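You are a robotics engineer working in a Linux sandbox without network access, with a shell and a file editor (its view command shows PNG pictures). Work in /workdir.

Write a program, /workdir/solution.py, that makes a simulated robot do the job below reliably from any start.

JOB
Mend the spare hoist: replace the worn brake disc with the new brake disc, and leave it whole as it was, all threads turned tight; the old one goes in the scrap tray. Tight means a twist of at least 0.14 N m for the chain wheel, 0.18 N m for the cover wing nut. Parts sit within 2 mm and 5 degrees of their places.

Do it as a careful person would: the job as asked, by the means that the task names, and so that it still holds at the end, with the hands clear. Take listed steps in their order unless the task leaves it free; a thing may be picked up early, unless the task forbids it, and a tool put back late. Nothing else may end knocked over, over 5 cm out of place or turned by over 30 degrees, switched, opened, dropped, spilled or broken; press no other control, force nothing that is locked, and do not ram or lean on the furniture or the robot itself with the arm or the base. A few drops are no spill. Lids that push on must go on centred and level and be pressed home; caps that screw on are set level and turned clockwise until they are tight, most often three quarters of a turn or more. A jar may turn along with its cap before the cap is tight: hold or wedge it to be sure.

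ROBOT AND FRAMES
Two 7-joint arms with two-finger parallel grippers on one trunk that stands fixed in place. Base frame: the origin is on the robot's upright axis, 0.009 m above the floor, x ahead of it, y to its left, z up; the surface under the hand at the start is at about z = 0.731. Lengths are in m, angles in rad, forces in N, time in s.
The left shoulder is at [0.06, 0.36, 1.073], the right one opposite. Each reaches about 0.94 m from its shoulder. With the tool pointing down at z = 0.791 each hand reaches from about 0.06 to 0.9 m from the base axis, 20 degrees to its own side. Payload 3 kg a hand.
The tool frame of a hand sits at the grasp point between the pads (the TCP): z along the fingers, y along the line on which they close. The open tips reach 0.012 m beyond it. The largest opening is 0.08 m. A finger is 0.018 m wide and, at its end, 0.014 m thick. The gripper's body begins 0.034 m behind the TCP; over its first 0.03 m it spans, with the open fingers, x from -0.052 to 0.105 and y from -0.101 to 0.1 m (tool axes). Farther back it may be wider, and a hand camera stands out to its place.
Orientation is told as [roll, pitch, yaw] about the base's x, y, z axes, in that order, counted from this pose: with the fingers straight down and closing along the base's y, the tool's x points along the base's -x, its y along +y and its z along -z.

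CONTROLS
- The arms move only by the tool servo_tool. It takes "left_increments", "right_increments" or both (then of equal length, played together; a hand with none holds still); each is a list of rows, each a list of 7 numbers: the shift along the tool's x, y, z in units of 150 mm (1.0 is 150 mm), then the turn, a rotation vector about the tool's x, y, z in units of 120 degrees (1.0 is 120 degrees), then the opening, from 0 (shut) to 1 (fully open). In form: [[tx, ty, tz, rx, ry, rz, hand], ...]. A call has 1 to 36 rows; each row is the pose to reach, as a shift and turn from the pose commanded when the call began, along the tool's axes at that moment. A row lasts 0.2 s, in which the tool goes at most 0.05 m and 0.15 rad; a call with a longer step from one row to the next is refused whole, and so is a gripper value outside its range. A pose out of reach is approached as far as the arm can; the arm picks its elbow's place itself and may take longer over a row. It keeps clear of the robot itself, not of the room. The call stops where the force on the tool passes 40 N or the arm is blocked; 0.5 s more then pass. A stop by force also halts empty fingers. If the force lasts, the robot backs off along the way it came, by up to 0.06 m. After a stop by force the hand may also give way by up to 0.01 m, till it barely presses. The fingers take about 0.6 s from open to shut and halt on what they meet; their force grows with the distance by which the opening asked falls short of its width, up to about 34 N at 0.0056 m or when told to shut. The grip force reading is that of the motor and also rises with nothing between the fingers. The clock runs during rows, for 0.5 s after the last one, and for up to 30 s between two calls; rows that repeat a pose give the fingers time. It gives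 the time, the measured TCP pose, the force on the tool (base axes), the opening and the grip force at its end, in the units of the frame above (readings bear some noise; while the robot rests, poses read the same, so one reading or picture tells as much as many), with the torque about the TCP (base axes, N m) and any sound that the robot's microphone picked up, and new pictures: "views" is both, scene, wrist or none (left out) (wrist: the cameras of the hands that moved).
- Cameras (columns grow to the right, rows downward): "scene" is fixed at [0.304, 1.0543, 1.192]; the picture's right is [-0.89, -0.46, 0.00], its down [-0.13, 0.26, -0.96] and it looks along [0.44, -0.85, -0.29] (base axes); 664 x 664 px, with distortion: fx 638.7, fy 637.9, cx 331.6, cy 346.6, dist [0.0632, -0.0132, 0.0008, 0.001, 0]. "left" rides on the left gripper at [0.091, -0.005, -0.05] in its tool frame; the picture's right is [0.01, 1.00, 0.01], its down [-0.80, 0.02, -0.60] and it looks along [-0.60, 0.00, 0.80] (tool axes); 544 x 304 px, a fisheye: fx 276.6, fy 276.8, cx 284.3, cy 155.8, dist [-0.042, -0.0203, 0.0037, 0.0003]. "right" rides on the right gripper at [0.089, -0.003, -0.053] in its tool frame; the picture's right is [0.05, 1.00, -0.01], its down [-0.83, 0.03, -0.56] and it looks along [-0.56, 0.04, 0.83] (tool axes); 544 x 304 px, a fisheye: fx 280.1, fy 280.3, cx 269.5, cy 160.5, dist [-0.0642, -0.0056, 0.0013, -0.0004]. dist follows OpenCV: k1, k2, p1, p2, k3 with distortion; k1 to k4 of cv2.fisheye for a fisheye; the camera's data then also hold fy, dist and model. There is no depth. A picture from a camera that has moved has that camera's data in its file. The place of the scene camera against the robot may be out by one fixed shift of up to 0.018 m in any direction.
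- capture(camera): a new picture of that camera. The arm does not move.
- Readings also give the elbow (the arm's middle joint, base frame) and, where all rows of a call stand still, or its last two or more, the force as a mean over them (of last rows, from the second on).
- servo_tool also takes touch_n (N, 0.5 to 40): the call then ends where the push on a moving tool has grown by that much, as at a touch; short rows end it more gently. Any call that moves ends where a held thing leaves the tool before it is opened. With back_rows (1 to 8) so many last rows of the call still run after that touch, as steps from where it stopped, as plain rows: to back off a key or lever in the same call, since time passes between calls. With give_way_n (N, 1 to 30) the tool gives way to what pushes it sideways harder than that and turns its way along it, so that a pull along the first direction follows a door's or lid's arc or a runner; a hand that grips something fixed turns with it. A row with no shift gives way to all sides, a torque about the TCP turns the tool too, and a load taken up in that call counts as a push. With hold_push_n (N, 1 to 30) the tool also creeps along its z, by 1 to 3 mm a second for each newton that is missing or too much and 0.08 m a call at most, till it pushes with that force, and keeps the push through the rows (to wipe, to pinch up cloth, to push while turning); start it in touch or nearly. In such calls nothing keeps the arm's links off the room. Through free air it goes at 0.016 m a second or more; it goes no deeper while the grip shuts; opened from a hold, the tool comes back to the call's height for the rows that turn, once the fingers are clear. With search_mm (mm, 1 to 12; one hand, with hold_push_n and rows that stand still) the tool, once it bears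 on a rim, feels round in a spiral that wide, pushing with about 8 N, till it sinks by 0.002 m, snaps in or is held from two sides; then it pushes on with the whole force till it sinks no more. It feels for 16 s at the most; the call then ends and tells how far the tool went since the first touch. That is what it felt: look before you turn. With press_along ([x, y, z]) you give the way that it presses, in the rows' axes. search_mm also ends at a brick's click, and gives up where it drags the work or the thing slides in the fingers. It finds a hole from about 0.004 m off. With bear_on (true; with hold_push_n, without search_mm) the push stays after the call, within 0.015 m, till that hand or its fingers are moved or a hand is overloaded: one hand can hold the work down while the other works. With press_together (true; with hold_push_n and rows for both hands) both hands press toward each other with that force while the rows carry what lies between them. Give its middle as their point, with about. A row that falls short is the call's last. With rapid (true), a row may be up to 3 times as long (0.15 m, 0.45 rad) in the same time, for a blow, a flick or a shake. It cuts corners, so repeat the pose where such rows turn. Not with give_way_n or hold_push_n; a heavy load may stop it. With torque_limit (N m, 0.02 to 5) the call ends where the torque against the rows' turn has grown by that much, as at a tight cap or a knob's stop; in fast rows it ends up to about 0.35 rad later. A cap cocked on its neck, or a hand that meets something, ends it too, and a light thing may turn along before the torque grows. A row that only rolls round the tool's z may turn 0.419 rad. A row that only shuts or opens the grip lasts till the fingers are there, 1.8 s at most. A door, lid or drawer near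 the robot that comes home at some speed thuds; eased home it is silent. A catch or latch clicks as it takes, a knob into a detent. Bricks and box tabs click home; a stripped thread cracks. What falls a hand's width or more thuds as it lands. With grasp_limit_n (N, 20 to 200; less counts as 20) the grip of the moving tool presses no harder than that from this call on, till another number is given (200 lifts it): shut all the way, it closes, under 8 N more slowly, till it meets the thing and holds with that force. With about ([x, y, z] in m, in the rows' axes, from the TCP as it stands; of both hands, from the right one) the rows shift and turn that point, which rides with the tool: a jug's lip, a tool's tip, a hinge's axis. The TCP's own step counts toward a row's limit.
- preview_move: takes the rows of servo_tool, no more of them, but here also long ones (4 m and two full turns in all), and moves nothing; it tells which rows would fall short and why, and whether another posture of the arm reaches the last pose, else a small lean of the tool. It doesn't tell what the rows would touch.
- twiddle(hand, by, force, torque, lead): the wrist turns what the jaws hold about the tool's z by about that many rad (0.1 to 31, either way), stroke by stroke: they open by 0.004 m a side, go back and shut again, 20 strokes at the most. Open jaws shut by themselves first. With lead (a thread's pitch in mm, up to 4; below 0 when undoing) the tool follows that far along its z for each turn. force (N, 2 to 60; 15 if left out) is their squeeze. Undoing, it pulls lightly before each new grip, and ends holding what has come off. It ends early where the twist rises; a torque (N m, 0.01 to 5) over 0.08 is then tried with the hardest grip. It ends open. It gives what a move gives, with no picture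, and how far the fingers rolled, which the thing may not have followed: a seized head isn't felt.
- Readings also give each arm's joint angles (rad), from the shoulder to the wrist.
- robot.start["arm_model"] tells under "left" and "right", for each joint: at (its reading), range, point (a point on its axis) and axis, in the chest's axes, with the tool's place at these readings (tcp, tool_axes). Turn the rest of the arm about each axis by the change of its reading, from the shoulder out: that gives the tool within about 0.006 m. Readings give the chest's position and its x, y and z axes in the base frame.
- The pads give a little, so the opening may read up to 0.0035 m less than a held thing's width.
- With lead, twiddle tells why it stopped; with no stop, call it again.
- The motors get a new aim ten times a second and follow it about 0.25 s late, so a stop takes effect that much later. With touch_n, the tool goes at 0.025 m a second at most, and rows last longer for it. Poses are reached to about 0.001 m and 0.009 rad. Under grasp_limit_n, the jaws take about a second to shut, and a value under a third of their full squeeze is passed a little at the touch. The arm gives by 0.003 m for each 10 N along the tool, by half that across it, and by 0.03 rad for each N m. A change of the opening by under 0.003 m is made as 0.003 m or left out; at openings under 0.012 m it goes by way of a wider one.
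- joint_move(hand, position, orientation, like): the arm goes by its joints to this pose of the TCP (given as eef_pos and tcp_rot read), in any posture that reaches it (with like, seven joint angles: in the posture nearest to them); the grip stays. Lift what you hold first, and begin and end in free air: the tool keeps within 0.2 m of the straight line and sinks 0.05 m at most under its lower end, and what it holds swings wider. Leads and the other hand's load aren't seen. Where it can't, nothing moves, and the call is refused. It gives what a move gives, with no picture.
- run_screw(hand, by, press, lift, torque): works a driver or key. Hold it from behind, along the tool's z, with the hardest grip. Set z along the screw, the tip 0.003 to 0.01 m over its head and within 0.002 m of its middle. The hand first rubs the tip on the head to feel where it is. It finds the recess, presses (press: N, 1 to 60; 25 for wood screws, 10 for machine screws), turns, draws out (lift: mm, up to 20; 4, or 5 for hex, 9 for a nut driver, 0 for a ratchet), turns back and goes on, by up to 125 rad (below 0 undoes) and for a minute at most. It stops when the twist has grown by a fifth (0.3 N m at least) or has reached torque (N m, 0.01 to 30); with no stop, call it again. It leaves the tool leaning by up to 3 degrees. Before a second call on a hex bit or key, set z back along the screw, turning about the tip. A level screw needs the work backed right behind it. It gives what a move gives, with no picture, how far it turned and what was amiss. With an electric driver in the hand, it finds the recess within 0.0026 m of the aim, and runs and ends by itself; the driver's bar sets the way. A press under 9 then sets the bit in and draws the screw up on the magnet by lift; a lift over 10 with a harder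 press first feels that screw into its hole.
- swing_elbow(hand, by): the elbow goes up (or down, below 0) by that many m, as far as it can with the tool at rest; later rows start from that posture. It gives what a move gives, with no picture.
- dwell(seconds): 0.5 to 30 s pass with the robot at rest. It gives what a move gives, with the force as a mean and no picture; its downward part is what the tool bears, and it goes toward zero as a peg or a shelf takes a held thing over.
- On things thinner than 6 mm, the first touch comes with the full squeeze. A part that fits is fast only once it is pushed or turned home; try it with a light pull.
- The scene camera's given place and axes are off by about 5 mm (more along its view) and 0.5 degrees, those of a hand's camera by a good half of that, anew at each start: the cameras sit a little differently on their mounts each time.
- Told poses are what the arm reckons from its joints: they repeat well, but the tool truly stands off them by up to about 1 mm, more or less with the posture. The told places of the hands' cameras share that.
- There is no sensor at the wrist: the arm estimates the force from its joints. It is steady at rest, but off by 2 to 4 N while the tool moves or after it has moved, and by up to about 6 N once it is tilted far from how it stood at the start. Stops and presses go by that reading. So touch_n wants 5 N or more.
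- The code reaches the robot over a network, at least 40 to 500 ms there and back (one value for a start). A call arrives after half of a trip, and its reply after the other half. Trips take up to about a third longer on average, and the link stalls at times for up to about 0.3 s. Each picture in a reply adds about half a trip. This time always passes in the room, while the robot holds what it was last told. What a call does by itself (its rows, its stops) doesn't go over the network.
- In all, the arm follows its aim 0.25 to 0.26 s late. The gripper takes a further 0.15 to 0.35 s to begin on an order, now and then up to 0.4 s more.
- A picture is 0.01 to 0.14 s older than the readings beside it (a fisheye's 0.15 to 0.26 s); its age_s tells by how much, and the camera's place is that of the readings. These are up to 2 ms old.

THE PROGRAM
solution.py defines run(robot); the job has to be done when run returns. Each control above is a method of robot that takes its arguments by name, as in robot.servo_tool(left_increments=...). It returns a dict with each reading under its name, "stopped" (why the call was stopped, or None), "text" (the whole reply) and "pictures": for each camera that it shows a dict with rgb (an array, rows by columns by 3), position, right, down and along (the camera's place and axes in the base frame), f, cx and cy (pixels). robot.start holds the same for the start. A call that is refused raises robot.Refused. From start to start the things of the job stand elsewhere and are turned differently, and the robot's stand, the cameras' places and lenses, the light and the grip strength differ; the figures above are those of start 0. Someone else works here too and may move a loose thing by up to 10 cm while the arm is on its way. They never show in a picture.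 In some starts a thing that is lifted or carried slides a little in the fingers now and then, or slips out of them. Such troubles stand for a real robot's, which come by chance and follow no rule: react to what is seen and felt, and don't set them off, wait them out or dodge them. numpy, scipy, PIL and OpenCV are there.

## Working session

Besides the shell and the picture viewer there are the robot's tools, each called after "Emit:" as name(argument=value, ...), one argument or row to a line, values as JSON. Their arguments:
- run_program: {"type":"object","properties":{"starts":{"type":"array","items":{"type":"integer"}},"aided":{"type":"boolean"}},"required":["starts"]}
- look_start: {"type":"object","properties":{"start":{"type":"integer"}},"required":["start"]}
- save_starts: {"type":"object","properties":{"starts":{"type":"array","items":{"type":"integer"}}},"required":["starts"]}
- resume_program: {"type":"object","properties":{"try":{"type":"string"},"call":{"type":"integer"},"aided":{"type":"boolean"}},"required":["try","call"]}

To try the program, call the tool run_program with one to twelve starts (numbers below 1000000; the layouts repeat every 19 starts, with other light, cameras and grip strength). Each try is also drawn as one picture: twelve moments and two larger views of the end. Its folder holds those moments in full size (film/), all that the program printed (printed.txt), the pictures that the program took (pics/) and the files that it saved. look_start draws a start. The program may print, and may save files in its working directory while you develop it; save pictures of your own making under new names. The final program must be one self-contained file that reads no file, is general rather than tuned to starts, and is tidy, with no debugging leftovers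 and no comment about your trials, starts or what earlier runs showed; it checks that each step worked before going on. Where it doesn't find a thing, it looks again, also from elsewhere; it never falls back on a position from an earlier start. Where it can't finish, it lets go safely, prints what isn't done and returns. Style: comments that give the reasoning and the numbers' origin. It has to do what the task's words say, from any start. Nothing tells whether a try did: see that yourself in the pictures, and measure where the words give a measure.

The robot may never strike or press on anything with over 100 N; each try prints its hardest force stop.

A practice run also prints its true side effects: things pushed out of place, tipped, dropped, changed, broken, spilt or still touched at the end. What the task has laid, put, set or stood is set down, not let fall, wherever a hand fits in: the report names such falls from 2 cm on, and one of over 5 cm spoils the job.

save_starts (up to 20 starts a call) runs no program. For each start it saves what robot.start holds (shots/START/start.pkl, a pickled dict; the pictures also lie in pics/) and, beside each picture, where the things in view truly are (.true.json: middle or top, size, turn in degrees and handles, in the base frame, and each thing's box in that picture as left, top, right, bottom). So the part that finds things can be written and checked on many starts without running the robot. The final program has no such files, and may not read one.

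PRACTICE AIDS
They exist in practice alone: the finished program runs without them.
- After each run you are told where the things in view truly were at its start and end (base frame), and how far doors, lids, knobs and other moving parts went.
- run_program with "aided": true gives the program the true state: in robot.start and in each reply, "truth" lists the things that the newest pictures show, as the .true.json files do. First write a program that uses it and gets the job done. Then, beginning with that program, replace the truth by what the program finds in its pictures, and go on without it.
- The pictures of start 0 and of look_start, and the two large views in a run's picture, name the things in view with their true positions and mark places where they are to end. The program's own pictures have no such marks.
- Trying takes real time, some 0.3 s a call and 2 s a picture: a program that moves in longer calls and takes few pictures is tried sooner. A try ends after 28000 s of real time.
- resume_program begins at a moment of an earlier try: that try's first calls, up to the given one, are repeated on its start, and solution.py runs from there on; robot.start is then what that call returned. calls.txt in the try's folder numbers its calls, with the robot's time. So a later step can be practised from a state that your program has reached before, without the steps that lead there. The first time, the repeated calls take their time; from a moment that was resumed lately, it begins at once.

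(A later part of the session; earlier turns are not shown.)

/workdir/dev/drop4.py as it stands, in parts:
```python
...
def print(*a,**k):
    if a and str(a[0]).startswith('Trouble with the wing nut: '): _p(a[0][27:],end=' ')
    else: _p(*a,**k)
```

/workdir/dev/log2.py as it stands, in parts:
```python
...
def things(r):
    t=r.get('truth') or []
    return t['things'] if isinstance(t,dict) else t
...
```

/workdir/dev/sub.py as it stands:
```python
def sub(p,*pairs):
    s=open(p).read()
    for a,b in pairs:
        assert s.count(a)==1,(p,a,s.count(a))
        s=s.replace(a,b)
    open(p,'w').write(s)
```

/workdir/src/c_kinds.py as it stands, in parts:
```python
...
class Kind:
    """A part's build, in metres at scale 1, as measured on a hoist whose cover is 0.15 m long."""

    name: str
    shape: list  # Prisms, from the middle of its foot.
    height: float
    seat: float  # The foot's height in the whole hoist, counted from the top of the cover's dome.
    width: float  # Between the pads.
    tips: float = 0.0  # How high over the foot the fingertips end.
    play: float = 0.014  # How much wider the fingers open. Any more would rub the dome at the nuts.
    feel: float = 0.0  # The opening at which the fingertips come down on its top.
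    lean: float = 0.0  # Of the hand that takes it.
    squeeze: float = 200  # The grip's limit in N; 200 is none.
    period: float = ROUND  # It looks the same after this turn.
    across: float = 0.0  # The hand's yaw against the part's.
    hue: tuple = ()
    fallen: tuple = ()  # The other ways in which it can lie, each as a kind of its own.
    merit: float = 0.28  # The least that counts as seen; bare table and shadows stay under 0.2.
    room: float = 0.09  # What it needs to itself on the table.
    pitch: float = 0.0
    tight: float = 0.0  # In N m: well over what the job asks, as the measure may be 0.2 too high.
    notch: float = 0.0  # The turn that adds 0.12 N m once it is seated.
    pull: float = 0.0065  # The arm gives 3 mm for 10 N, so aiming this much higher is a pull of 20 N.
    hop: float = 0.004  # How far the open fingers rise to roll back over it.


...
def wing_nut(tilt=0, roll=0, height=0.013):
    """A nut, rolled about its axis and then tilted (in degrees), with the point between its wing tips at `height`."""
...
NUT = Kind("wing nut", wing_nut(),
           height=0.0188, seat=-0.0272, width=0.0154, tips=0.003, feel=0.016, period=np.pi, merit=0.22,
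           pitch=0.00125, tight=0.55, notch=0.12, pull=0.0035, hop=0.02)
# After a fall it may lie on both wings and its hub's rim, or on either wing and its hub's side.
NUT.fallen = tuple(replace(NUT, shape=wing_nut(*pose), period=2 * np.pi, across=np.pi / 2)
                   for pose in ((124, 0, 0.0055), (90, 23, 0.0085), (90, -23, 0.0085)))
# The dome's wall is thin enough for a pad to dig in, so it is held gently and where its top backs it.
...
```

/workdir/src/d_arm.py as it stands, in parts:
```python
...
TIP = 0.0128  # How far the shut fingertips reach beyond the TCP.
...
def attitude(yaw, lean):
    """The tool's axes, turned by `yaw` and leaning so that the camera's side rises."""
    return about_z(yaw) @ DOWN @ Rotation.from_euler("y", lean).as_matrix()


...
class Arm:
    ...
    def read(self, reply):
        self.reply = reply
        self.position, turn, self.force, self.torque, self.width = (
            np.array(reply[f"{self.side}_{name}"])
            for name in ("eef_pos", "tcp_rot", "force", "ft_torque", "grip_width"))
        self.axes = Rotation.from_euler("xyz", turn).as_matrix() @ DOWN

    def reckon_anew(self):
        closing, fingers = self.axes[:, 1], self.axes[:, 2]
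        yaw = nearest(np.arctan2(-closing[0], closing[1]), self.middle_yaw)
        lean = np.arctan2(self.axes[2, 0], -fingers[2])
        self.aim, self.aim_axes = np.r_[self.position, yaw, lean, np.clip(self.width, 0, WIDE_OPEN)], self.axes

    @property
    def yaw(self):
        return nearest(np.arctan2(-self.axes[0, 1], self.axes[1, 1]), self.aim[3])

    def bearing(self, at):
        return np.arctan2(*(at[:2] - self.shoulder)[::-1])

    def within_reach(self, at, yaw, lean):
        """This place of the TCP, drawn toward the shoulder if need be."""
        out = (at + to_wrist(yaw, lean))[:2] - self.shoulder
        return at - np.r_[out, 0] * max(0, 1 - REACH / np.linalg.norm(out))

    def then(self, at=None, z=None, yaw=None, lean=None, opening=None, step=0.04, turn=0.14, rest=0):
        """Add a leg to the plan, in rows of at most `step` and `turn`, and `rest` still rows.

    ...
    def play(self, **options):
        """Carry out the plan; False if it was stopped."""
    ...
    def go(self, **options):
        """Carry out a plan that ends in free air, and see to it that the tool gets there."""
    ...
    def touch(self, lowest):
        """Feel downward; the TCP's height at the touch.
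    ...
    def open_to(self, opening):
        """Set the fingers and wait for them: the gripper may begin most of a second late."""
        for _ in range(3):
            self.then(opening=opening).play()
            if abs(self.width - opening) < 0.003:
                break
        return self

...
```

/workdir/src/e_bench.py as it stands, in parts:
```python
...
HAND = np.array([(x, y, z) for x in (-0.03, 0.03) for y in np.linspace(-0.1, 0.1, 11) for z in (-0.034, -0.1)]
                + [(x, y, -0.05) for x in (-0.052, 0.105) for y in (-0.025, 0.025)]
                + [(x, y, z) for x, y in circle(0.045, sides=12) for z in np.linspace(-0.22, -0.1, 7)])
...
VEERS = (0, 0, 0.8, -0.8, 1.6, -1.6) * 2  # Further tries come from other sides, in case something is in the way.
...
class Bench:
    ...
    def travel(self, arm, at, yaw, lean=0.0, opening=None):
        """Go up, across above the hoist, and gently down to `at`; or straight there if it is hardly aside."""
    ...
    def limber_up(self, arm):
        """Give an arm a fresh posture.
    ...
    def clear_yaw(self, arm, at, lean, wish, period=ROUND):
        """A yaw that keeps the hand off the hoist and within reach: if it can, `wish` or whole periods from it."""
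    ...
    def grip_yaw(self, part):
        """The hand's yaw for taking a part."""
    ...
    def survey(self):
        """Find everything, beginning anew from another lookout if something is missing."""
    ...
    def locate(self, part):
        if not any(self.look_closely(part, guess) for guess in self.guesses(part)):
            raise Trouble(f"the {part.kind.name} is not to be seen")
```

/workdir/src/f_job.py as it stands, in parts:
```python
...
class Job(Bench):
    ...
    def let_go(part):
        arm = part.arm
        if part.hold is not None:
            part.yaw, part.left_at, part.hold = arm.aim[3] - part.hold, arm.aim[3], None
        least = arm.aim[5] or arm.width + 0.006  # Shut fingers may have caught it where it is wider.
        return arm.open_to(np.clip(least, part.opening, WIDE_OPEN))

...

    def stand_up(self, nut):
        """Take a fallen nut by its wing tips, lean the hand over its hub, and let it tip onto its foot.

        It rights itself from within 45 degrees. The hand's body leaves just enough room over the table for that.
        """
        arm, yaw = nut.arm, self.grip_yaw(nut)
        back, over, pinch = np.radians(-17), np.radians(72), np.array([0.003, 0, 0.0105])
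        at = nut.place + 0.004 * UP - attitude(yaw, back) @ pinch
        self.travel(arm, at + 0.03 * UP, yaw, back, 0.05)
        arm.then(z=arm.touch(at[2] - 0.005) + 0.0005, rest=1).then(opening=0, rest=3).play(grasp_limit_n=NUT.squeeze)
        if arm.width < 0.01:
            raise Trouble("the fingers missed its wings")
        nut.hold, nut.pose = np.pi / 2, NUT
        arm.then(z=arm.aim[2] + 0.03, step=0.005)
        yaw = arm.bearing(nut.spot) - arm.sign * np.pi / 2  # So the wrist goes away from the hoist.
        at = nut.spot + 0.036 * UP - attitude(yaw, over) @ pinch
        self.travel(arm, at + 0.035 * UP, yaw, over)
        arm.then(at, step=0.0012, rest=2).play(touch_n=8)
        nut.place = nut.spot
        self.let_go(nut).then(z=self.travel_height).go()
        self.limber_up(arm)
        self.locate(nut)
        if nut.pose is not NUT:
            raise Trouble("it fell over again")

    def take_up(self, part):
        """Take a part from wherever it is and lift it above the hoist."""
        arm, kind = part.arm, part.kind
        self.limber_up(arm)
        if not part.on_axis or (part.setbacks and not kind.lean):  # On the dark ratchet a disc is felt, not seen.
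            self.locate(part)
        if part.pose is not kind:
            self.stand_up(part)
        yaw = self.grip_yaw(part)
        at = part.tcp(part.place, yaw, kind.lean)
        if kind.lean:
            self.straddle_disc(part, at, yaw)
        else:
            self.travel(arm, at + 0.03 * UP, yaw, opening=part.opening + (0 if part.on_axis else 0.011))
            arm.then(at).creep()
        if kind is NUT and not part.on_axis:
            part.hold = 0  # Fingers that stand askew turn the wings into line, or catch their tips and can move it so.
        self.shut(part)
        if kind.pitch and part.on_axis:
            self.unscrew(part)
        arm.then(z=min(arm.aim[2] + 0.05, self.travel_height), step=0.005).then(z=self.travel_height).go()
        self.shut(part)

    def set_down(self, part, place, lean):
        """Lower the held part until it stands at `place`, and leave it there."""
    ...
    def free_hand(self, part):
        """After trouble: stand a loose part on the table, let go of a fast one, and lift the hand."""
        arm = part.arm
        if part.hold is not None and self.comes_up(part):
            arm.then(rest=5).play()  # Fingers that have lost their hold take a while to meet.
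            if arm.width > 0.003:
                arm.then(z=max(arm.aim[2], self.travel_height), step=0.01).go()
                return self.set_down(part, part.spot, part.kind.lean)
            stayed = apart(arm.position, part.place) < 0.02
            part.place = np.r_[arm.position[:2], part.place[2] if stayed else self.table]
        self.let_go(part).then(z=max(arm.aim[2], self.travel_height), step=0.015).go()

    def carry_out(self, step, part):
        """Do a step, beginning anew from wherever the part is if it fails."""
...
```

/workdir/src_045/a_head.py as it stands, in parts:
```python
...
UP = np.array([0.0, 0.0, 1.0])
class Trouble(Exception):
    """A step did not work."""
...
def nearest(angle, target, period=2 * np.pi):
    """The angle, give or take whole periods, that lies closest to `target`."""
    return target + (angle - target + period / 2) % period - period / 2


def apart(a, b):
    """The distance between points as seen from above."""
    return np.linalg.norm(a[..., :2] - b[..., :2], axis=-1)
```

```bash
cd /workdir && grep -E "stand_up" runs/046_start17/log.txt | grep -E " R |TROUBLE" | grep -v -E "limber|locate|look" | sed 's/take_up\/stand_up\///; s/stand_up\/stand_up/su/; s/, /,/g; s/Tz=[^ ]* //; s/the held thing left the tool.*now the/LEFT/' | cut -c1-210 | sed -n 12,75p
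```

```text
1741 R stand_up/travel p=[0.5485,-0.2167,0.9597] r=[0.004,-0.3,0.908] F=[-1.1,0.5,1.7] w=0.0498/0 j=[0.4,-0.1,0.4,0.5,-1.0]   
1749 R su/travel/creep p=[0.5478,-0.2167,0.784] r=[0.004,-0.299,0.908] F=[-0.7,0.0,1.6] w=0.0498/0 j=[0.3,0.1,1.1,0.1,-1.6]   
1755 R stand_up/touch p=[0.5485,-0.2163,0.7541] r=[0.0,-0.295,0.916] F=[-1.3,-1.2,3.7] w=0.0498/0 j=[0.2,0.2,1.1,0.1,-1.7] TOUCH  
1756 R stand_up/touch p=[0.5485,-0.2164,0.7541] r=[-0.001,-0.295,0.915] F=[-0.9,-0.7,1.4] w=0.0498/0 j=[0.2,0.2,1.1,0.1,-1.7] TOUCH  
1759 R step/stand_up p=[0.5486,-0.2163,0.7541] r=[-0.001,-0.295,0.915] F=[-0.8,-0.7,1.4] w=0.0333/37 j=[0.2,0.2,1.1,0.1,-1.7]   
1765 R stand_up/travel p=[0.5312,-0.1918,0.9603] r=[-0.001,1.257,1.885] F=[5.2,-3.1,-1.3] w=0.0333/37 j=[0.8,-0.1,-1.1,1.5,-0.6]   [('nut',0.533,-0.197,0.95,-162.0,91)]
1766 R stand_up/travel p=[0.5305,-0.1929,0.9602] r=[-0.003,1.257,1.894] F=[4.5,-2.6,-0.6] w=0.0333/37 j=[0.8,-0.1,-1.1,1.5,-0.6]   [('nut',0.532,-0.198,0.95,-162.0,91)]
1773 R su/travel/creep p=[0.5304,-0.1941,0.8098] r=[-0.002,1.257,1.894] F=[4.5,-1.7,0.4] w=0.0333/37 j=[0.8,-0.1,-1.1,1.4,-0.4]   [('nut',0.532,-0.199,0.8,-162.0,91)]
1780 R step/stand_up p=[0.5304,-0.1937,0.7755] r=[0.0,1.253,1.887] F=[4.8,-3.0,2.2] w=0.0333/37 j=[0.7,-0.1,-1.1,1.4,-0.4]   [('nut',0.532,-0.199,0.765,-162.0,91)]
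1781 R su/let_go/open_to p=[0.5299,-0.1937,0.7754] r=[0.0,1.253,1.887] F=[4.6,-2.9,0.7] w=0.0393/0 j=[0.7,-0.1,-1.1,1.4,-0.4]   [('nut',0.532,-0.206,0.735,-169.0,124)]
1783 R step/stand_up p=[0.5302,-0.1937,0.9602] r=[0.012,1.255,1.899] F=[3.9,-1.2,-2.2] w=0.0393/0 j=[0.8,-0.1,-1.1,1.5,-0.6]   
## TROUBLE step/stand_up it fell over again
1864 R stand_up/travel p=[0.5331,-0.2087,0.9598] r=[0.002,-0.3,1.77] F=[-1.4,-0.8,-0.2] w=0.05/0 j=[0.3,-0.0,0.4,0.8,-1.8]   
1872 R su/travel/creep p=[0.5326,-0.2086,0.7831] r=[0.002,-0.3,1.77] F=[-0.6,-0.7,2.3] w=0.05/0 j=[0.3,0.0,0.7,0.4,-2.2]   
1879 R stand_up/touch p=[0.5329,-0.2087,0.7544] r=[0.002,-0.3,1.77] F=[-1.3,-1.0,1.3] w=0.05/0 j=[0.2,0.1,0.8,0.4,-2.2] TOUCH  
1880 R stand_up/touch p=[0.5331,-0.2086,0.7544] r=[0.002,-0.3,1.77] F=[-1.2,-0.2,1.3] w=0.05/0 j=[0.2,0.1,0.8,0.4,-2.2] TOUCH  
1882 R step/stand_up p=[0.5332,-0.2083,0.7543] r=[0.0,-0.293,1.77] F=[-2.1,-1.5,1.6] w=0.0333/37 j=[0.2,0.1,0.8,0.4,-2.2]   [('nut',0.532,-0.205,0.735,-169.0,124)]
1885 R stand_up/travel p=[0.5329,-0.2084,0.9189] r=[-0.002,-0.29,1.77] F=[-1.0,0.0,-0.4] w=0.0/29 j=[0.3,-0.0,0.5,0.7,-1.9] LEFT  ['heard: thud'] [('nut',0.529,-0.21,0.74,-169.0,180)]
## TROUBLE su/travel/take_stop it slipped out of the right hand
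2305 R stand_up/travel p=[0.5333,-0.202,0.9606] r=[0.002,-0.302,-0.639] F=[1.2,-0.1,-0.1] w=0.0498/0 j=[0.5,-0.1,-0.5,0.6,1.4]   
2313 R su/travel/creep p=[0.5327,-0.2029,0.7834] r=[-0.005,-0.295,-0.637] F=[-0.1,-0.6,0.7] w=0.0498/0 j=[0.5,-0.2,-0.8,0.2,1.7]   
2319 R stand_up/touch p=[0.533,-0.2023,0.7542] r=[-0.003,-0.295,-0.637] F=[0.3,-1.3,1.9] w=0.0498/0 j=[0.6,-0.3,-0.8,0.1,1.8] TOUCH  
2320 R stand_up/touch p=[0.5331,-0.2022,0.7542] r=[-0.003,-0.295,-0.637] F=[0.5,-1.3,1.5] w=0.0498/0 j=[0.6,-0.3,-0.8,0.1,1.8] TOUCH  
2323 R step/stand_up p=[0.5331,-0.2023,0.7544] r=[-0.005,-0.295,-0.637] F=[0.5,-1.6,1.9] w=0.0175/37 j=[0.6,-0.3,-0.8,0.1,1.8]   [('nut',0.528,-0.201,0.736,179.0,142)]
2330 R stand_up/travel p=[0.5305,-0.1929,0.9598] r=[0.016,1.257,1.901] F=[3.6,-2.1,-0.6] w=0.0174/37 j=[0.7,0.1,-1.1,1.6,-0.6]   [('nut',0.535,-0.198,0.943,15.0,113)]
2337 R su/travel/creep p=[0.5301,-0.1935,0.81] r=[-0.014,1.258,1.88] F=[3.9,-1.6,-0.2] w=0.0174/36 j=[0.7,0.0,-1.1,1.4,-0.4]   [('nut',0.534,-0.198,0.794,15.0,112)]
2344 R step/stand_up p=[0.5305,-0.1928,0.7755] r=[-0.012,1.257,1.879] F=[5.0,-2.3,0.5] w=0.0174/37 j=[0.7,0.0,-1.1,1.4,-0.4]   [('nut',0.535,-0.198,0.759,15.0,112)]
2346 R su/let_go/open_to p=[0.5305,-0.1928,0.7755] r=[-0.014,1.257,1.88] F=[4.9,-2.2,0.4] w=0.0294/0 j=[0.7,0.0,-1.1,1.4,-0.4]   [('nut',0.521,-0.15,0.735,-171.0,124)]
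2348 R step/stand_up p=[0.53,-0.1933,0.9608] r=[-0.012,1.257,1.88] F=[3.8,-2.5,-1.2] w=0.0294/0 j=[0.7,0.0,-1.1,1.6,-0.6]   
## TROUBLE step/stand_up it fell over again
2489 R stand_up/travel p=[0.5198,-0.1468,0.9602] r=[0.007,-0.3,-1.417] F=[-0.3,-1.8,-0.4] w=0.05/0 j=[1.9,-1.5,0.5,1.0,1.6]   
2497 R su/travel/creep p=[0.5206,-0.1466,0.7832] r=[-0.002,-0.3,-1.416] F=[0.1,0.9,1.4] w=0.05/0 j=[1.5,-1.0,0.7,0.7,1.5]   
2503 R stand_up/touch p=[0.5204,-0.1467,0.7544] r=[-0.002,-0.3,-1.416] F=[2.4,0.4,0.7] w=0.05/0 j=[1.5,-0.9,0.8,0.6,1.5] TOUCH  
2504 R stand_up/touch p=[0.5205,-0.1466,0.7544] r=[-0.002,-0.3,-1.416] F=[2.9,0.7,1.0] w=0.05/0 j=[1.5,-0.9,0.8,0.6,1.5] TOUCH  
2506 R step/stand_up p=[0.5205,-0.1466,0.7544] r=[-0.002,-0.3,-1.416] F=[2.9,0.6,0.6] w=0.0333/37 j=[1.5,-0.9,0.8,0.6,1.5]   [('nut',0.521,-0.15,0.735,-172.0,124)]
2513 R stand_up/travel p=[0.3899,-0.1348,0.9173] r=[-0.002,0.744,0.799] F=[1.4,0.3,-3.4] w=0.0/29 j=[1.5,-0.9,0.1,1.5,-0.3] LEFT  ['heard: thud'] [('nut',0.329,-0.174,0.735,-34.0,124)]
## TROUBLE su/travel/take_stop it slipped out of the right hand
2627 R stand_up/travel p=[0.3271,-0.1763,0.9602] r=[0.0,-0.297,1.014] F=[-1.6,-1.5,0.9] w=0.05/0 j=[0.2,0.6,0.9,0.6,-1.0]   
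2635 R su/travel/creep p=[0.327,-0.1766,0.7837] r=[0.0,-0.297,1.014] F=[-0.6,0.3,2.0] w=0.05/0 j=[0.5,0.2,2.5,0.1,-2.8]   
2641 R stand_up/touch p=[0.3268,-0.1764,0.7541] r=[0.0,-0.297,1.014] F=[0.0,-0.9,1.4] w=0.05/0 j=[0.6,0.1,2.6,0.1,-2.9] TOUCH  
2642 R stand_up/touch p=[0.3269,-0.1765,0.7541] r=[0.0,-0.297,1.014] F=[-0.3,-0.9,1.5] w=0.05/0 j=[0.6,0.1,2.6,0.1,-2.9] TOUCH  
2644 R step/stand_up p=[0.3269,-0.1763,0.7541] r=[0.0,-0.296,1.009] F=[-0.8,-0.6,1.5] w=0.0333/37 j=[0.6,0.1,2.6,0.1,-2.9]   
2651 R stand_up/travel p=[0.5305,-0.1933,0.9602] r=[-0.002,1.258,1.885] F=[4.4,-1.2,0.0] w=0.0333/37 j=[-1.3,1.9,-0.5,1.1,-1.0]   [('nut',0.533,-0.2,0.944,18.0,35),('tray',0.806,-0.294,0.74,-98.0,0)]
2658 R su/travel/creep p=[0.5303,-0.1936,0.8097] r=[-0.002,1.258,1.885] F=[5.1,-1.3,0.1] w=0.0333/36 j=[-1.5,2.2,-0.3,1.0,-0.9]   [('nut',0.533,-0.201,0.794,18.0,35)]
2665 R step/stand_up p=[0.5302,-0.1937,0.7752] r=[0.0,1.255,1.887] F=[5.1,-1.6,2.3] w=0.0333/37 j=[-1.6,2.2,-0.3,0.9,-0.8]   [('nut',0.533,-0.201,0.759,18.0,35)]
2666 R su/let_go/open_to p=[0.5302,-0.1937,0.7752] r=[0.0,1.255,1.887] F=[5.2,-0.6,0.7] w=0.0393/0 j=[-1.6,2.2,-0.3,0.9,-0.8]   [('nut',0.529,-0.191,0.74,22.0,0)]
2668 R step/stand_up p=[0.5301,-0.1938,0.9601] r=[0.004,1.258,1.892] F=[3.7,-1.5,-1.9] w=0.0393/0 j=[-1.3,1.9,-0.5,1.1,-1.0]   
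2842 R stand_up/travel p=[0.6255,-0.2081,0.9603] r=[0.002,-0.293,1.36] F=[-1.7,-0.8,0.1] w=0.05/0 j=[-0.1,0.3,0.3,0.7,-1.4]   
2851 R su/travel/creep p=[0.6255,-0.2071,0.7835] r=[0.002,-0.293,1.36] F=[0.0,-1.4,3.4] w=0.05/0 j=[-0.1,0.3,0.3,0.3,-1.5]   
2857 R stand_up/touch p=[0.626,-0.2075,0.7542] r=[0.0,-0.297,1.36] F=[-1.5,-0.7,2.5] w=0.05/0 j=[-0.1,0.3,0.3,0.3,-1.5] TOUCH  
2858 R stand_up/touch p=[0.626,-0.2074,0.7543] r=[0.0,-0.297,1.362] F=[-1.2,-0.7,2.3] w=0.05/0 j=[-0.1,0.3,0.3,0.3,-1.5] TOUCH  
2860 R step/stand_up p=[0.6257,-0.2064,0.7543] r=[0.0,-0.297,1.36] F=[-1.0,-0.8,2.0] w=0.0319/36 j=[-0.1,0.3,0.3,0.3,-1.5]   
2863 R stand_up/travel p=[0.6189,-0.2088,0.9546] r=[-0.001,-0.258,1.377] F=[-1.6,-1.6,1.4] w=0.0/26 j=[-0.1,0.3,0.3,0.7,-1.4] LEFT  ['heard: thud'] [('nut',0.649,-0.186,0.74,36.0,0)]
## TROUBLE su/travel/take_stop it slipped out of the right hand
3200 R stand_up/travel p=[0.5863,0.0233,0.9601] r=[-0.006,-0.294,0.523] F=[-0.3,-0.8,1.0] w=0.0498/0 j=[0.4,0.3,-0.2,0.5,0.3]   
3209 R su/travel/creep p=[0.5866,0.0234,0.7835] r=[0.0,-0.298,0.523] F=[0.1,-0.1,2.3] w=0.0498/0 j=[0.5,0.1,-0.4,0.2,0.4]   
3215 R stand_up/touch p=[0.5871,0.0233,0.7541] r=[0.0,-0.299,0.532] F=[-0.6,-1.5,1.7] w=0.0498/0 j=[0.5,0.1,-0.4,0.1,0.4] TOUCH  
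3216 R stand_up/touch p=[0.5871,0.0233,0.7541] r=[0.0,-0.299,0.532] F=[0.3,-1.2,1.6] w=0.0498/0 j=[0.5,0.1,-0.4,0.1,0.4] TOUCH  
3219 R step/stand_up p=[0.5871,0.0235,0.7541] r=[0.0,-0.299,0.532] F=[0.1,-1.3,1.8] w=0.0161/36 j=[0.5,0.1,-0.4,0.1,0.4]   [('nut',0.579,0.02,0.737,2.0,158)]
3225 R stand_up/travel p=[0.531,-0.1936,0.9601] r=[-0.011,1.255,1.881] F=[3.4,-1.3,-1.6] w=0.0148/36 j=[0.5,0.3,-1.1,1.6,-0.6]   [('nut',0.532,-0.198,0.948,40.0,102)]
3232 R su/travel/creep p=[0.5309,-0.1933,0.81] r=[-0.011,1.255,1.879] F=[4.4,-2.9,0.4] w=0.0148/37 j=[0.5,0.2,-1.2,1.5,-0.4]   [('nut',0.532,-0.197,0.798,41.0,103)]
3239 R step/stand_up p=[0.5301,-0.1934,0.7753] r=[-0.008,1.253,1.881] F=[4.8,-3.1,1.9] w=0.0148/37 j=[0.5,0.2,-1.2,1.5,-0.3]   [('nut',0.531,-0.198,0.764,41.0,103)]
3240 R su/let_go/open_to p=[0.5301,-0.1933,0.7752] r=[-0.009,1.253,1.883] F=[4.7,-2.6,0.5] w=0.0298/0 j=[0.5,0.2,-1.2,1.5,-0.3]   [('nut',0.51,-0.17,0.74,0.0,0)]
3242 R step/stand_up p=[0.5305,-0.1935,0.9604] r=[-0.002,1.258,1.89] F=[3.6,-1.0,0.3] w=0.0298/0 j=[0.5,0.2,-1.1,1.6,-0.6]   
```

```bash
cd /workdir && python3 - <<'E'
exec(open('dev/sub.py').read())
sub('src/c_kinds.py',
('((124, 0, 0.0055), (90, 23, 0.0085), (90, -23, 0.0085))','((124, 0, 0.0055), (90, 23, 0.0085), (90, -23, 0.0085), (180, 0, 0.0058))'),
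("# After a fall it may lie on both wings and its hub's rim, or on either wing and its hub's side.","# After a fall it may lie on both wings and its hub's rim, on either wing and its hub's side, or on its head."))
sub('src/f_job.py',('if arm.width < 0.01:','if arm.width < 0.003:'))
E
cat > dev/drop5.py <<'E'


# trials of the wing-tip grip
def run(robot):
    job=Job(robot); job.survey()
    nut=job.parts[int(job.dome[1]*1e4)%2]; arm=nut.arm; print(arm.side)
    job.carry_out(job.put_aside,nut); nut.setbacks=1
    def tilt():
        T=[o for o in things(robot.capture(camera=arm.side)) if o['name']=='cover wing nut']
        return min(T,key=lambda o:apart(np.array(o['centre']),arm.position))['tilt'] if T else -1
    combos=[(0,20,85,-0.005,0.047),(0,200,85,-0.005,0.047),(-10,20,78,0.0,0.041),(-17,20,72,0.003,0.036)]; n=0
    for k in range(22):
        try:
            idx=[p is nut.pose for p in nut.poses].index(True)
            if idx in (0,4): c=(-17,200,72 if k%3 else 60,0.003,0.036 if k%3 else 0.026)
            else: c=combos[n%4]; n+=1
            back,squeeze,over,px,h=c; back,over=np.radians([back,over]); pinch=np.array([px,0,0.0095])
            yaw=job.grip_yaw(nut) if idx else nearest(nut.yaw+np.pi/2,arm.middle_yaw,np.pi)
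            at=nut.place+0.004*UP-attitude(yaw,back)@pinch
            print('| pose',idx,c[:2] if idx not in (0,4) else '',end=' ')
            job.travel(arm,at+0.03*UP,yaw,back,0.05)
            arm.then(z=arm.touch(at[2]-0.005)+0.0005,rest=1).then(opening=0,rest=8).play(grasp_limit_n=squeeze)
            print('w',arm.width,end=' '); nut.hold,nut.pose=np.pi/2,NUT
            arm.then(z=arm.aim[2]+0.03,step=0.005,rest=0 if idx in (0,4) else 50).play()
            yaw=arm.bearing(nut.spot)-arm.sign*np.pi/2
            at=nut.spot+h*UP-attitude(yaw,over)@pinch
            job.travel(arm,at+0.035*UP,yaw,over)
            ok=arm.then(at,step=0.0012,rest=2).play(touch_n=8)
            print('' if ok else 'touch %.3f'%(arm.position[2]-at[2]),tilt(),end='>'); nut.place=nut.spot
            job.let_go(nut).then(z=job.travel_height).go()
        except Trouble as t: print(str(t)[:25],end=' '); job.free_hand(nut)
        job.limber_up(arm); job.locate(nut); print(tilt(),end=' ')
E
dev/mk.sh dev/log2.py dev/drop5.py
```

```text
1254 solution.py
```

Emit:
run_program(
  starts=[0,5,14,8],
  aided=true,
)

```text
start 0: the program ran to its end; ended at 2717 s after 742 calls; force stops 0; side effects: none; picture: runs/047_start0/film.png
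truly, at the start (base frame, m): bronze backing ring middle [0.732, 0.133, 0.819], turned -85.0 degrees; ratchet middle [0.732, 0.133, 0.826], turned -85.0 degrees; new brake disc middle [0.721, 0.386, 0.75], turned 64.0 degrees; hoist cover middle [0.732, 0.133, 0.868], turned -85.0 degrees; chain wheel middle [0.732, 0.133, 0.853], turned -85.0 degrees; cover wing nut middle [0.726, 0.195, 0.873], turned 176.0 degrees; cover wing nut middle [0.738, 0.071, 0.872], turned -91.0 degrees; worn brake disc middle [0.732, 0.133, 0.833], turned -85.0 degrees; hoist scrap top [0.646, -0.1, 0.735], turned -69.0 degrees; scrap tray middle [0.646, -0.1, 0.745], turned -69.0 degrees
truly, at the end (base frame, m): bronze backing ring middle [0.732, 0.133, 0.819], turned -85.0 degrees; ratchet middle [0.732, 0.133, 0.826], turned -85.0 degrees; new brake disc middle [0.721, 0.386, 0.75], turned 64.0 degrees; hoist cover middle [0.732, 0.133, 0.868], turned -85.0 degrees; chain wheel middle [0.732, 0.133, 0.853], turned -85.0 degrees; cover wing nut middle [0.501, 0.008, 0.738], turned 144.0 degrees; cover wing nut middle [0.738, 0.071, 0.872], turned -91.0 degrees; worn brake disc middle [0.732, 0.133, 0.833], turned -85.0 degrees; hoist scrap top [0.646, -0.1, 0.735], turned -69.0 degrees; scrap tray middle [0.646, -0.1, 0.745], turned -69.0 degrees; disc rest middle [0.724, 0.385, 0.739], turned -105.0 degrees
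left
| pose 0  w 0.0327  77>124 | pose 1 (0, 20) w 0.0332  39>0 | pose 0  w 0.0327  89>124 | pose 1 (0, 200) w 0.0329  39>0 | pose 0  w 0.0327  89>90 | pose 3 (-10, 20) w 0.0318  2>0 | pose 0  w 0.0327  77>124 | pose 1 (-17, 20) w 0.0329  35>0 | pose 0  w 0.0327  89>124 | pose 1 (0, 20) w 0.0332  39>0 | pose 0  w 0.0327  89>90 | pose 3 (0, 200) w 0.0311  4>90 | pose 2 (-10, 20) w 0.0315  2>90 | pose 3 (-17, 20) w 0.0318  1>124 | pose 1 (0, 20) w 0.0332  39>0 | pose 0  w 0.0327  77>124 | pose 1 (0, 200) w 0.0329  39>0 | pose 0  w 0.0327  89>90 | pose 3 (-10, 20) w 0.0316  2>0 | pose 0  w 0.0327  89>90 | pose 3 (-17, 20) w 0.0315  2>0 | pose 0  w 0.0327  77>124

start 5: the program ran to its end; ended at 2579 s after 784 calls; force stops 0; side effects: none; picture: runs/047_start5/film.png
truly, at the start (base frame, m): bronze backing ring middle [0.747, -0.075, 0.829], turned -96.0 degrees; ratchet middle [0.747, -0.075, 0.836], turned -96.0 degrees; new brake disc middle [0.848, 0.182, 0.76], turned 49.0 degrees; hoist cover middle [0.747, -0.075, 0.877], turned -96.0 degrees; chain wheel middle [0.747, -0.075, 0.862], turned -96.0 degrees; cover wing nut middle [0.753, -0.013, 0.88], turned -96.0 degrees; cover wing nut middle [0.74, -0.136, 0.88], turned -96.0 degrees; hoist scrap top [0.795, -0.31, 0.746], turned -94.0 degrees
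truly, at the end (base frame, m): bronze backing ring middle [0.747, -0.075, 0.829], turned -96.0 degrees; ratchet middle [0.747, -0.075, 0.836], turned -96.0 degrees; new brake disc middle [0.848, 0.182, 0.76], turned 49.0 degrees; hoist cover middle [0.747, -0.075, 0.877], turned -96.0 degrees; chain wheel middle [0.747, -0.075, 0.862], turned -96.0 degrees; cover wing nut middle [0.548, -0.169, 0.749], turned 41.0 degrees; cover wing nut middle [0.74, -0.136, 0.88], turned -96.0 degrees; hoist scrap top [0.795, -0.31, 0.746], turned -94.0 degrees; scrap tray middle [0.795, -0.31, 0.756], turned -94.0 degrees
right
| pose 0  w 0.0322  77>90 | pose 2 (0, 20) w 0.0311  5>124 | pose 1 (0, 200) w 0.0325  38>0 | pose 0  w 0.0322  77>124 | pose 1 (-10, 20) w 0.0325  36>0 | pose 0  w 0.0322  89>90 | pose 2 (-17, 20) w 0.0314  1>0 | pose 0  w 0.0322  89>90 | pose 3 (0, 20) w 0.0311  5>124 | pose 1 (0, 200) w 0.0325  39>0 | pose 0  w 0.0322  89>124 | pose 1 (-10, 20) w 0.0325  36>0 | pose 0  w 0.0322  77>124 | pose 1 (-17, 20) w 0.0325  35>0 | pose 0  w 0.0322  89>90 | pose 3 (0, 20) w 0.0311  5>124 | pose 1 (0, 200) w 0.0325  39>0 | pose 0  w 0.0322  89>124 | pose 1 (-10, 20) w 0.0325  36>0 | pose 0  w 0.0322  89>90 | pose 3 (-17, 20) w 0.0314  1>0 | pose 0  w 0.0322  77>90

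start 14: the program ran to its end; ended at 3249 s after 812 calls; force stops 0; side effects: none; picture: runs/047_start14/film.png
truly, at the start (base frame, m): bronze backing ring middle [0.727, 0.089, 0.84], turned -96.0 degrees; ratchet middle [0.727, 0.089, 0.847], turned -96.0 degrees; new brake disc middle [0.647, 0.271, 0.767], turned 85.0 degrees; hoist cover middle [0.727, 0.089, 0.891], turned -96.0 degrees; chain wheel middle [0.727, 0.089, 0.876], turned -96.0 degrees; cover wing nut middle [0.735, 0.154, 0.896], turned -165.0 degrees; cover wing nut middle [0.72, 0.023, 0.897], turned -116.0 degrees; worn brake disc middle [0.727, 0.089, 0.855], turned -96.0 degrees; hoist scrap top [0.757, -0.297, 0.751], turned -143.0 degrees; disc rest middle [0.647, 0.269, 0.755], turned -101.0 degrees
truly, at the end (base frame, m): bronze backing ring middle [0.727, 0.089, 0.84], turned -96.0 degrees; ratchet middle [0.727, 0.089, 0.847], turned -96.0 degrees; new brake disc middle [0.647, 0.271, 0.767], turned 85.0 degrees; hoist cover middle [0.727, 0.089, 0.891], turned -96.0 degrees; chain wheel middle [0.727, 0.089, 0.876], turned -96.0 degrees; cover wing nut middle [0.483, 0.179, 0.757], turned 158.0 degrees; cover wing nut middle [0.72, 0.023, 0.897], turned -116.0 degrees; worn brake disc middle [0.727, 0.089, 0.855], turned -96.0 degrees; hoist scrap top [0.757, -0.297, 0.751], turned -143.0 degrees; disc rest middle [0.647, 0.269, 0.755], turned -101.0 degrees
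left
| pose 0  w 0.0346  77>124 | pose 1 (0, 20) w 0.0352  39>0 | pose 0  w 0.0346  89>90 | pose 3 (0, 200) w 0.0326 it slipped out of the lef 0 | pose 0  w 0.0346  89>124 | pose 1 (-10, 20) w 0.0349  36>0 | pose 0  w 0.0346  77>124 | pose 1 (-17, 20) w 0.0349  35>0 | pose 0  w 0.0346  89>90 | pose 2 (0, 20) it slipped out of the lef 0 | pose 0  w 0.0346  89>90 | pose 3 (0, 200) it slipped out of the lef 124 | pose 1 (-10, 20) w 0.0349  35>0 | pose 0  w 0.0346  89>124 | pose 1 (-17, 20) w 0.0349  35>0 | pose 0  w 0.0346  77>124 | pose 1 (0, 20) w 0.0352  39>0 | pose 0  w 0.0346  89>90 | pose 2 (0, 200) w 0.0032  28>0 | pose 0  w 0.0346  89>90 | pose 3 (-10, 20) w 0.0339 it slipped out of the lef 124 | pose 1 (-17, 20) w 0.0349  35>0

start 8: the program ran to its end; ended at 3081 s after 806 calls; force stops 0; side effects: none; picture: runs/047_start8/film.png
truly, at the start (base frame, m): bronze backing ring middle [0.704, 0.124, 0.821], turned -88.0 degrees; ratchet middle [0.704, 0.124, 0.828], turned -88.0 degrees; new brake disc middle [0.543, 0.299, 0.753], turned 75.0 degrees; hoist cover middle [0.704, 0.124, 0.869], turned -88.0 degrees; chain wheel middle [0.704, 0.124, 0.855], turned -88.0 degrees; cover wing nut middle [0.702, 0.186, 0.873], turned -88.0 degrees; cover wing nut middle [0.706, 0.062, 0.873], turned -88.0 degrees; worn brake disc middle [0.704, 0.124, 0.835], turned -88.0 degrees; hoist scrap top [0.588, -0.172, 0.737], turned -87.0 degrees; scrap tray middle [0.588, -0.172, 0.746], turned -87.0 degrees; disc rest middle [0.542, 0.298, 0.742], turned -85.0 degrees
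truly, at the end (base frame, m): bronze backing ring middle [0.704, 0.124, 0.821], turned -88.0 degrees; ratchet middle [0.704, 0.124, 0.828], turned -88.0 degrees; new brake disc middle [0.543, 0.299, 0.753], turned 75.0 degrees; hoist cover middle [0.704, 0.124, 0.869], turned -88.0 degrees; chain wheel middle [0.704, 0.124, 0.855], turned -88.0 degrees; cover wing nut middle [0.702, 0.186, 0.873], turned -88.0 degrees; cover wing nut middle [0.413, 0.171, 0.743], turned -9.0 degrees; worn brake disc middle [0.704, 0.124, 0.835], turned -88.0 degrees; hoist scrap top [0.588, -0.172, 0.737], turned -87.0 degrees; disc rest middle [0.542, 0.298, 0.742], turned -85.0 degrees; scrap tray middle [0.588, -0.172, 0.746], turned -87.0 degrees
left
| pose 0  w 0.0325  77>90 | pose 2 (0, 20) w 0.0315  6>90 | pose 3 (0, 200) w 0.0312  5>90 | pose 3 (-10, 20) w 0.0317  2>0 | pose 0  w 0.0325  89>0 | pose 0  w 0.0  0>0 | pose 0  w 0.0325  77>90 | pose 2 (-17, 20) w 0.0314  3>0 | pose 0  w 0.0325  89>90 | pose 2 (0, 20) w 0.0314  6>124 | pose 1 (0, 200) w 0.0326  39>0 | pose 0  w 0.0325  89>0 | pose 0  w 0.0325  77>90 | pose 3 (-10, 20) w 0.0317  2>0 | pose 0  w 0.0325  89>90 | pose 2 (-17, 20) w 0.0315  3>0 | pose 0  w 0.0325  89>90 | pose 3 (0, 20) w 0.0317  5>0 | pose 0  w 0.0325  77>124 | pose 1 (0, 200) w 0.0326  39>0 | pose 0  w 0.0325  89>90 | pose 2 (-10, 20) w 0.0314  2>0
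```

```bash
cd /workdir && python3 - <<'E'
exec(open('dev/sub.py').read())
import re
s=open('src/f_job.py').read()
a=s.index('    def stand_up'); b=s.index('    def take_up')
s=s[:a]+'''    def stand_up(self, nut):
        """Take a fallen nut by its wing tips, lean the hand over its hub, and let it tip onto its foot."""
        arm = nut.arm
        self.travel(arm, nut.place + (TIP + 0.03) * UP, self.grip_yaw(nut), opening=0.05)
        arm.touch(nut.place[2] + TIP - 0.005)
        nut.hold = nut.pose.across
        arm.then(opening=0, rest=5).then(z=arm.aim[2] + 0.02, step=0.003, rest=5).go(grasp_limit_n=NUT.squeeze)
        if arm.empty:
            raise Trouble("the fingers missed its wings")
        # From 39 degrees it rights itself. The wrist goes to the side, away from the hoist, and stays off the table.
        yaw, lean = arm.bearing(nut.spot) - arm.sign * np.pi / 2, np.radians(min(nut.pose.tilt - 39, 85))
        at = nut.spot + (0.005 - (HAND @ attitude(yaw, lean)[2]).min()) * UP
        self.travel(arm, at + 0.035 * UP, yaw, lean)
        arm.then(at, step=0.0012, rest=2).play(touch_n=6)
        nut.place, nut.pose = nut.spot, NUT
        self.let_go(nut)
        self.limber_up(arm)
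        self.locate(nut)
        if nut.pose is not NUT:
            raise Trouble("it fell over again")

'''+s[b:]
open('src/f_job.py','w').write(s)
sub('src/f_job.py',('''            if arm.width > 0.003:
''','''            if not arm.empty:
'''))
sub('src/d_arm.py',('''    def bearing(self, at):
''','''    @property
    def empty(self):
        """Whether the fingers, told to shut, have met."""
        return self.width < 0.003

    def bearing(self, at):
'''))
sub('src/c_kinds.py',
('''NUT.fallen = tuple(replace(NUT, shape=wing_nut(*pose), period=2 * np.pi, across=np.pi / 2)
''','''NUT.fallen = tuple(replace(NUT, shape=wing_nut(*pose), tilt=pose[0], period=2 * np.pi, across=np.pi / 2)
'''),
('''each as a kind of its own.
''','''each as a kind of its own.
    tilt: float = 0.0  # Of such a one, in degrees.
'''))
E
cat > dev/drop4.py <<'E'


# righting of tipped nuts
def run(robot):
    job=Job(robot); job.survey()
    rng=np.random.default_rng(int(job.dome[0]*1e7))
    _su=Job.stand_up
    def stand_up(self,nut):
        print('[%d r=%.2f>'%(nut.pose.tilt,apart(nut.place,job.dome)),end='')
        try: _su(self,nut)
        finally: print('%d]'%nut.pose.tilt,end=' ')
    Job.stand_up=stand_up
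    global VEERS; VEERS=VEERS[:7]
    for nut in job.parts[:2]:
        arm=nut.arm
        try:
            job.carry_out(job.take_up,nut)
            for k in range(3):
                a=rng.uniform(-0.9,0.9); mid=np.r_[job.dome[:2]-rng.uniform(0.16,0.24)*np.array([np.cos(a),np.sin(a)]),job.table+rng.choice([0.05,0.2])]
                if apart(mid,job.tray)<0.15 or apart(mid,job.parts[-1].place)<0.12 or apart(mid,arm.shoulder)>0.7 or min(apart(mid,n.place) for n in job.parts[:2] if n is not nut)<0.08: mid[:2]=nut.spot[:2]
                job.travel(arm,mid,job.clear_yaw(arm,mid,1.0,arm.bearing(mid)-arm.sign*rng.uniform(1.4,2.2)),1.0)
                arm.open_to(0.03).then(z=job.travel_height).go(); nut.hold=None; nut.place=np.r_[mid[:2],job.table]
                first=[1]
                def step(nut):
                    if first: first.pop(); raise Trouble('DROP')
                    job.take_up(nut)
                    T=[o for o in things(robot.capture(camera=arm.side)) if o['name']=='cover wing nut' and o['centre'][2]>job.dome[2]]
                    print('held',[o['tilt'] for o in T],end=' ')
                job.carry_out(step,nut)
            job.set_down(nut,nut.spot,0)
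        except Trouble as t: print('TROUBLE',t)
        print()
_p=print
def print(*a,**k):
    if a and str(a[0]).startswith('Trouble with the wing nut: '): _p(a[0][27:],end=' ')
    else: _p(*a,**k)
E
dev/mk.sh dev/log2.py dev/drop4.py;  awk 'length>120' src/*.py
```

```text
1260 solution.py
```

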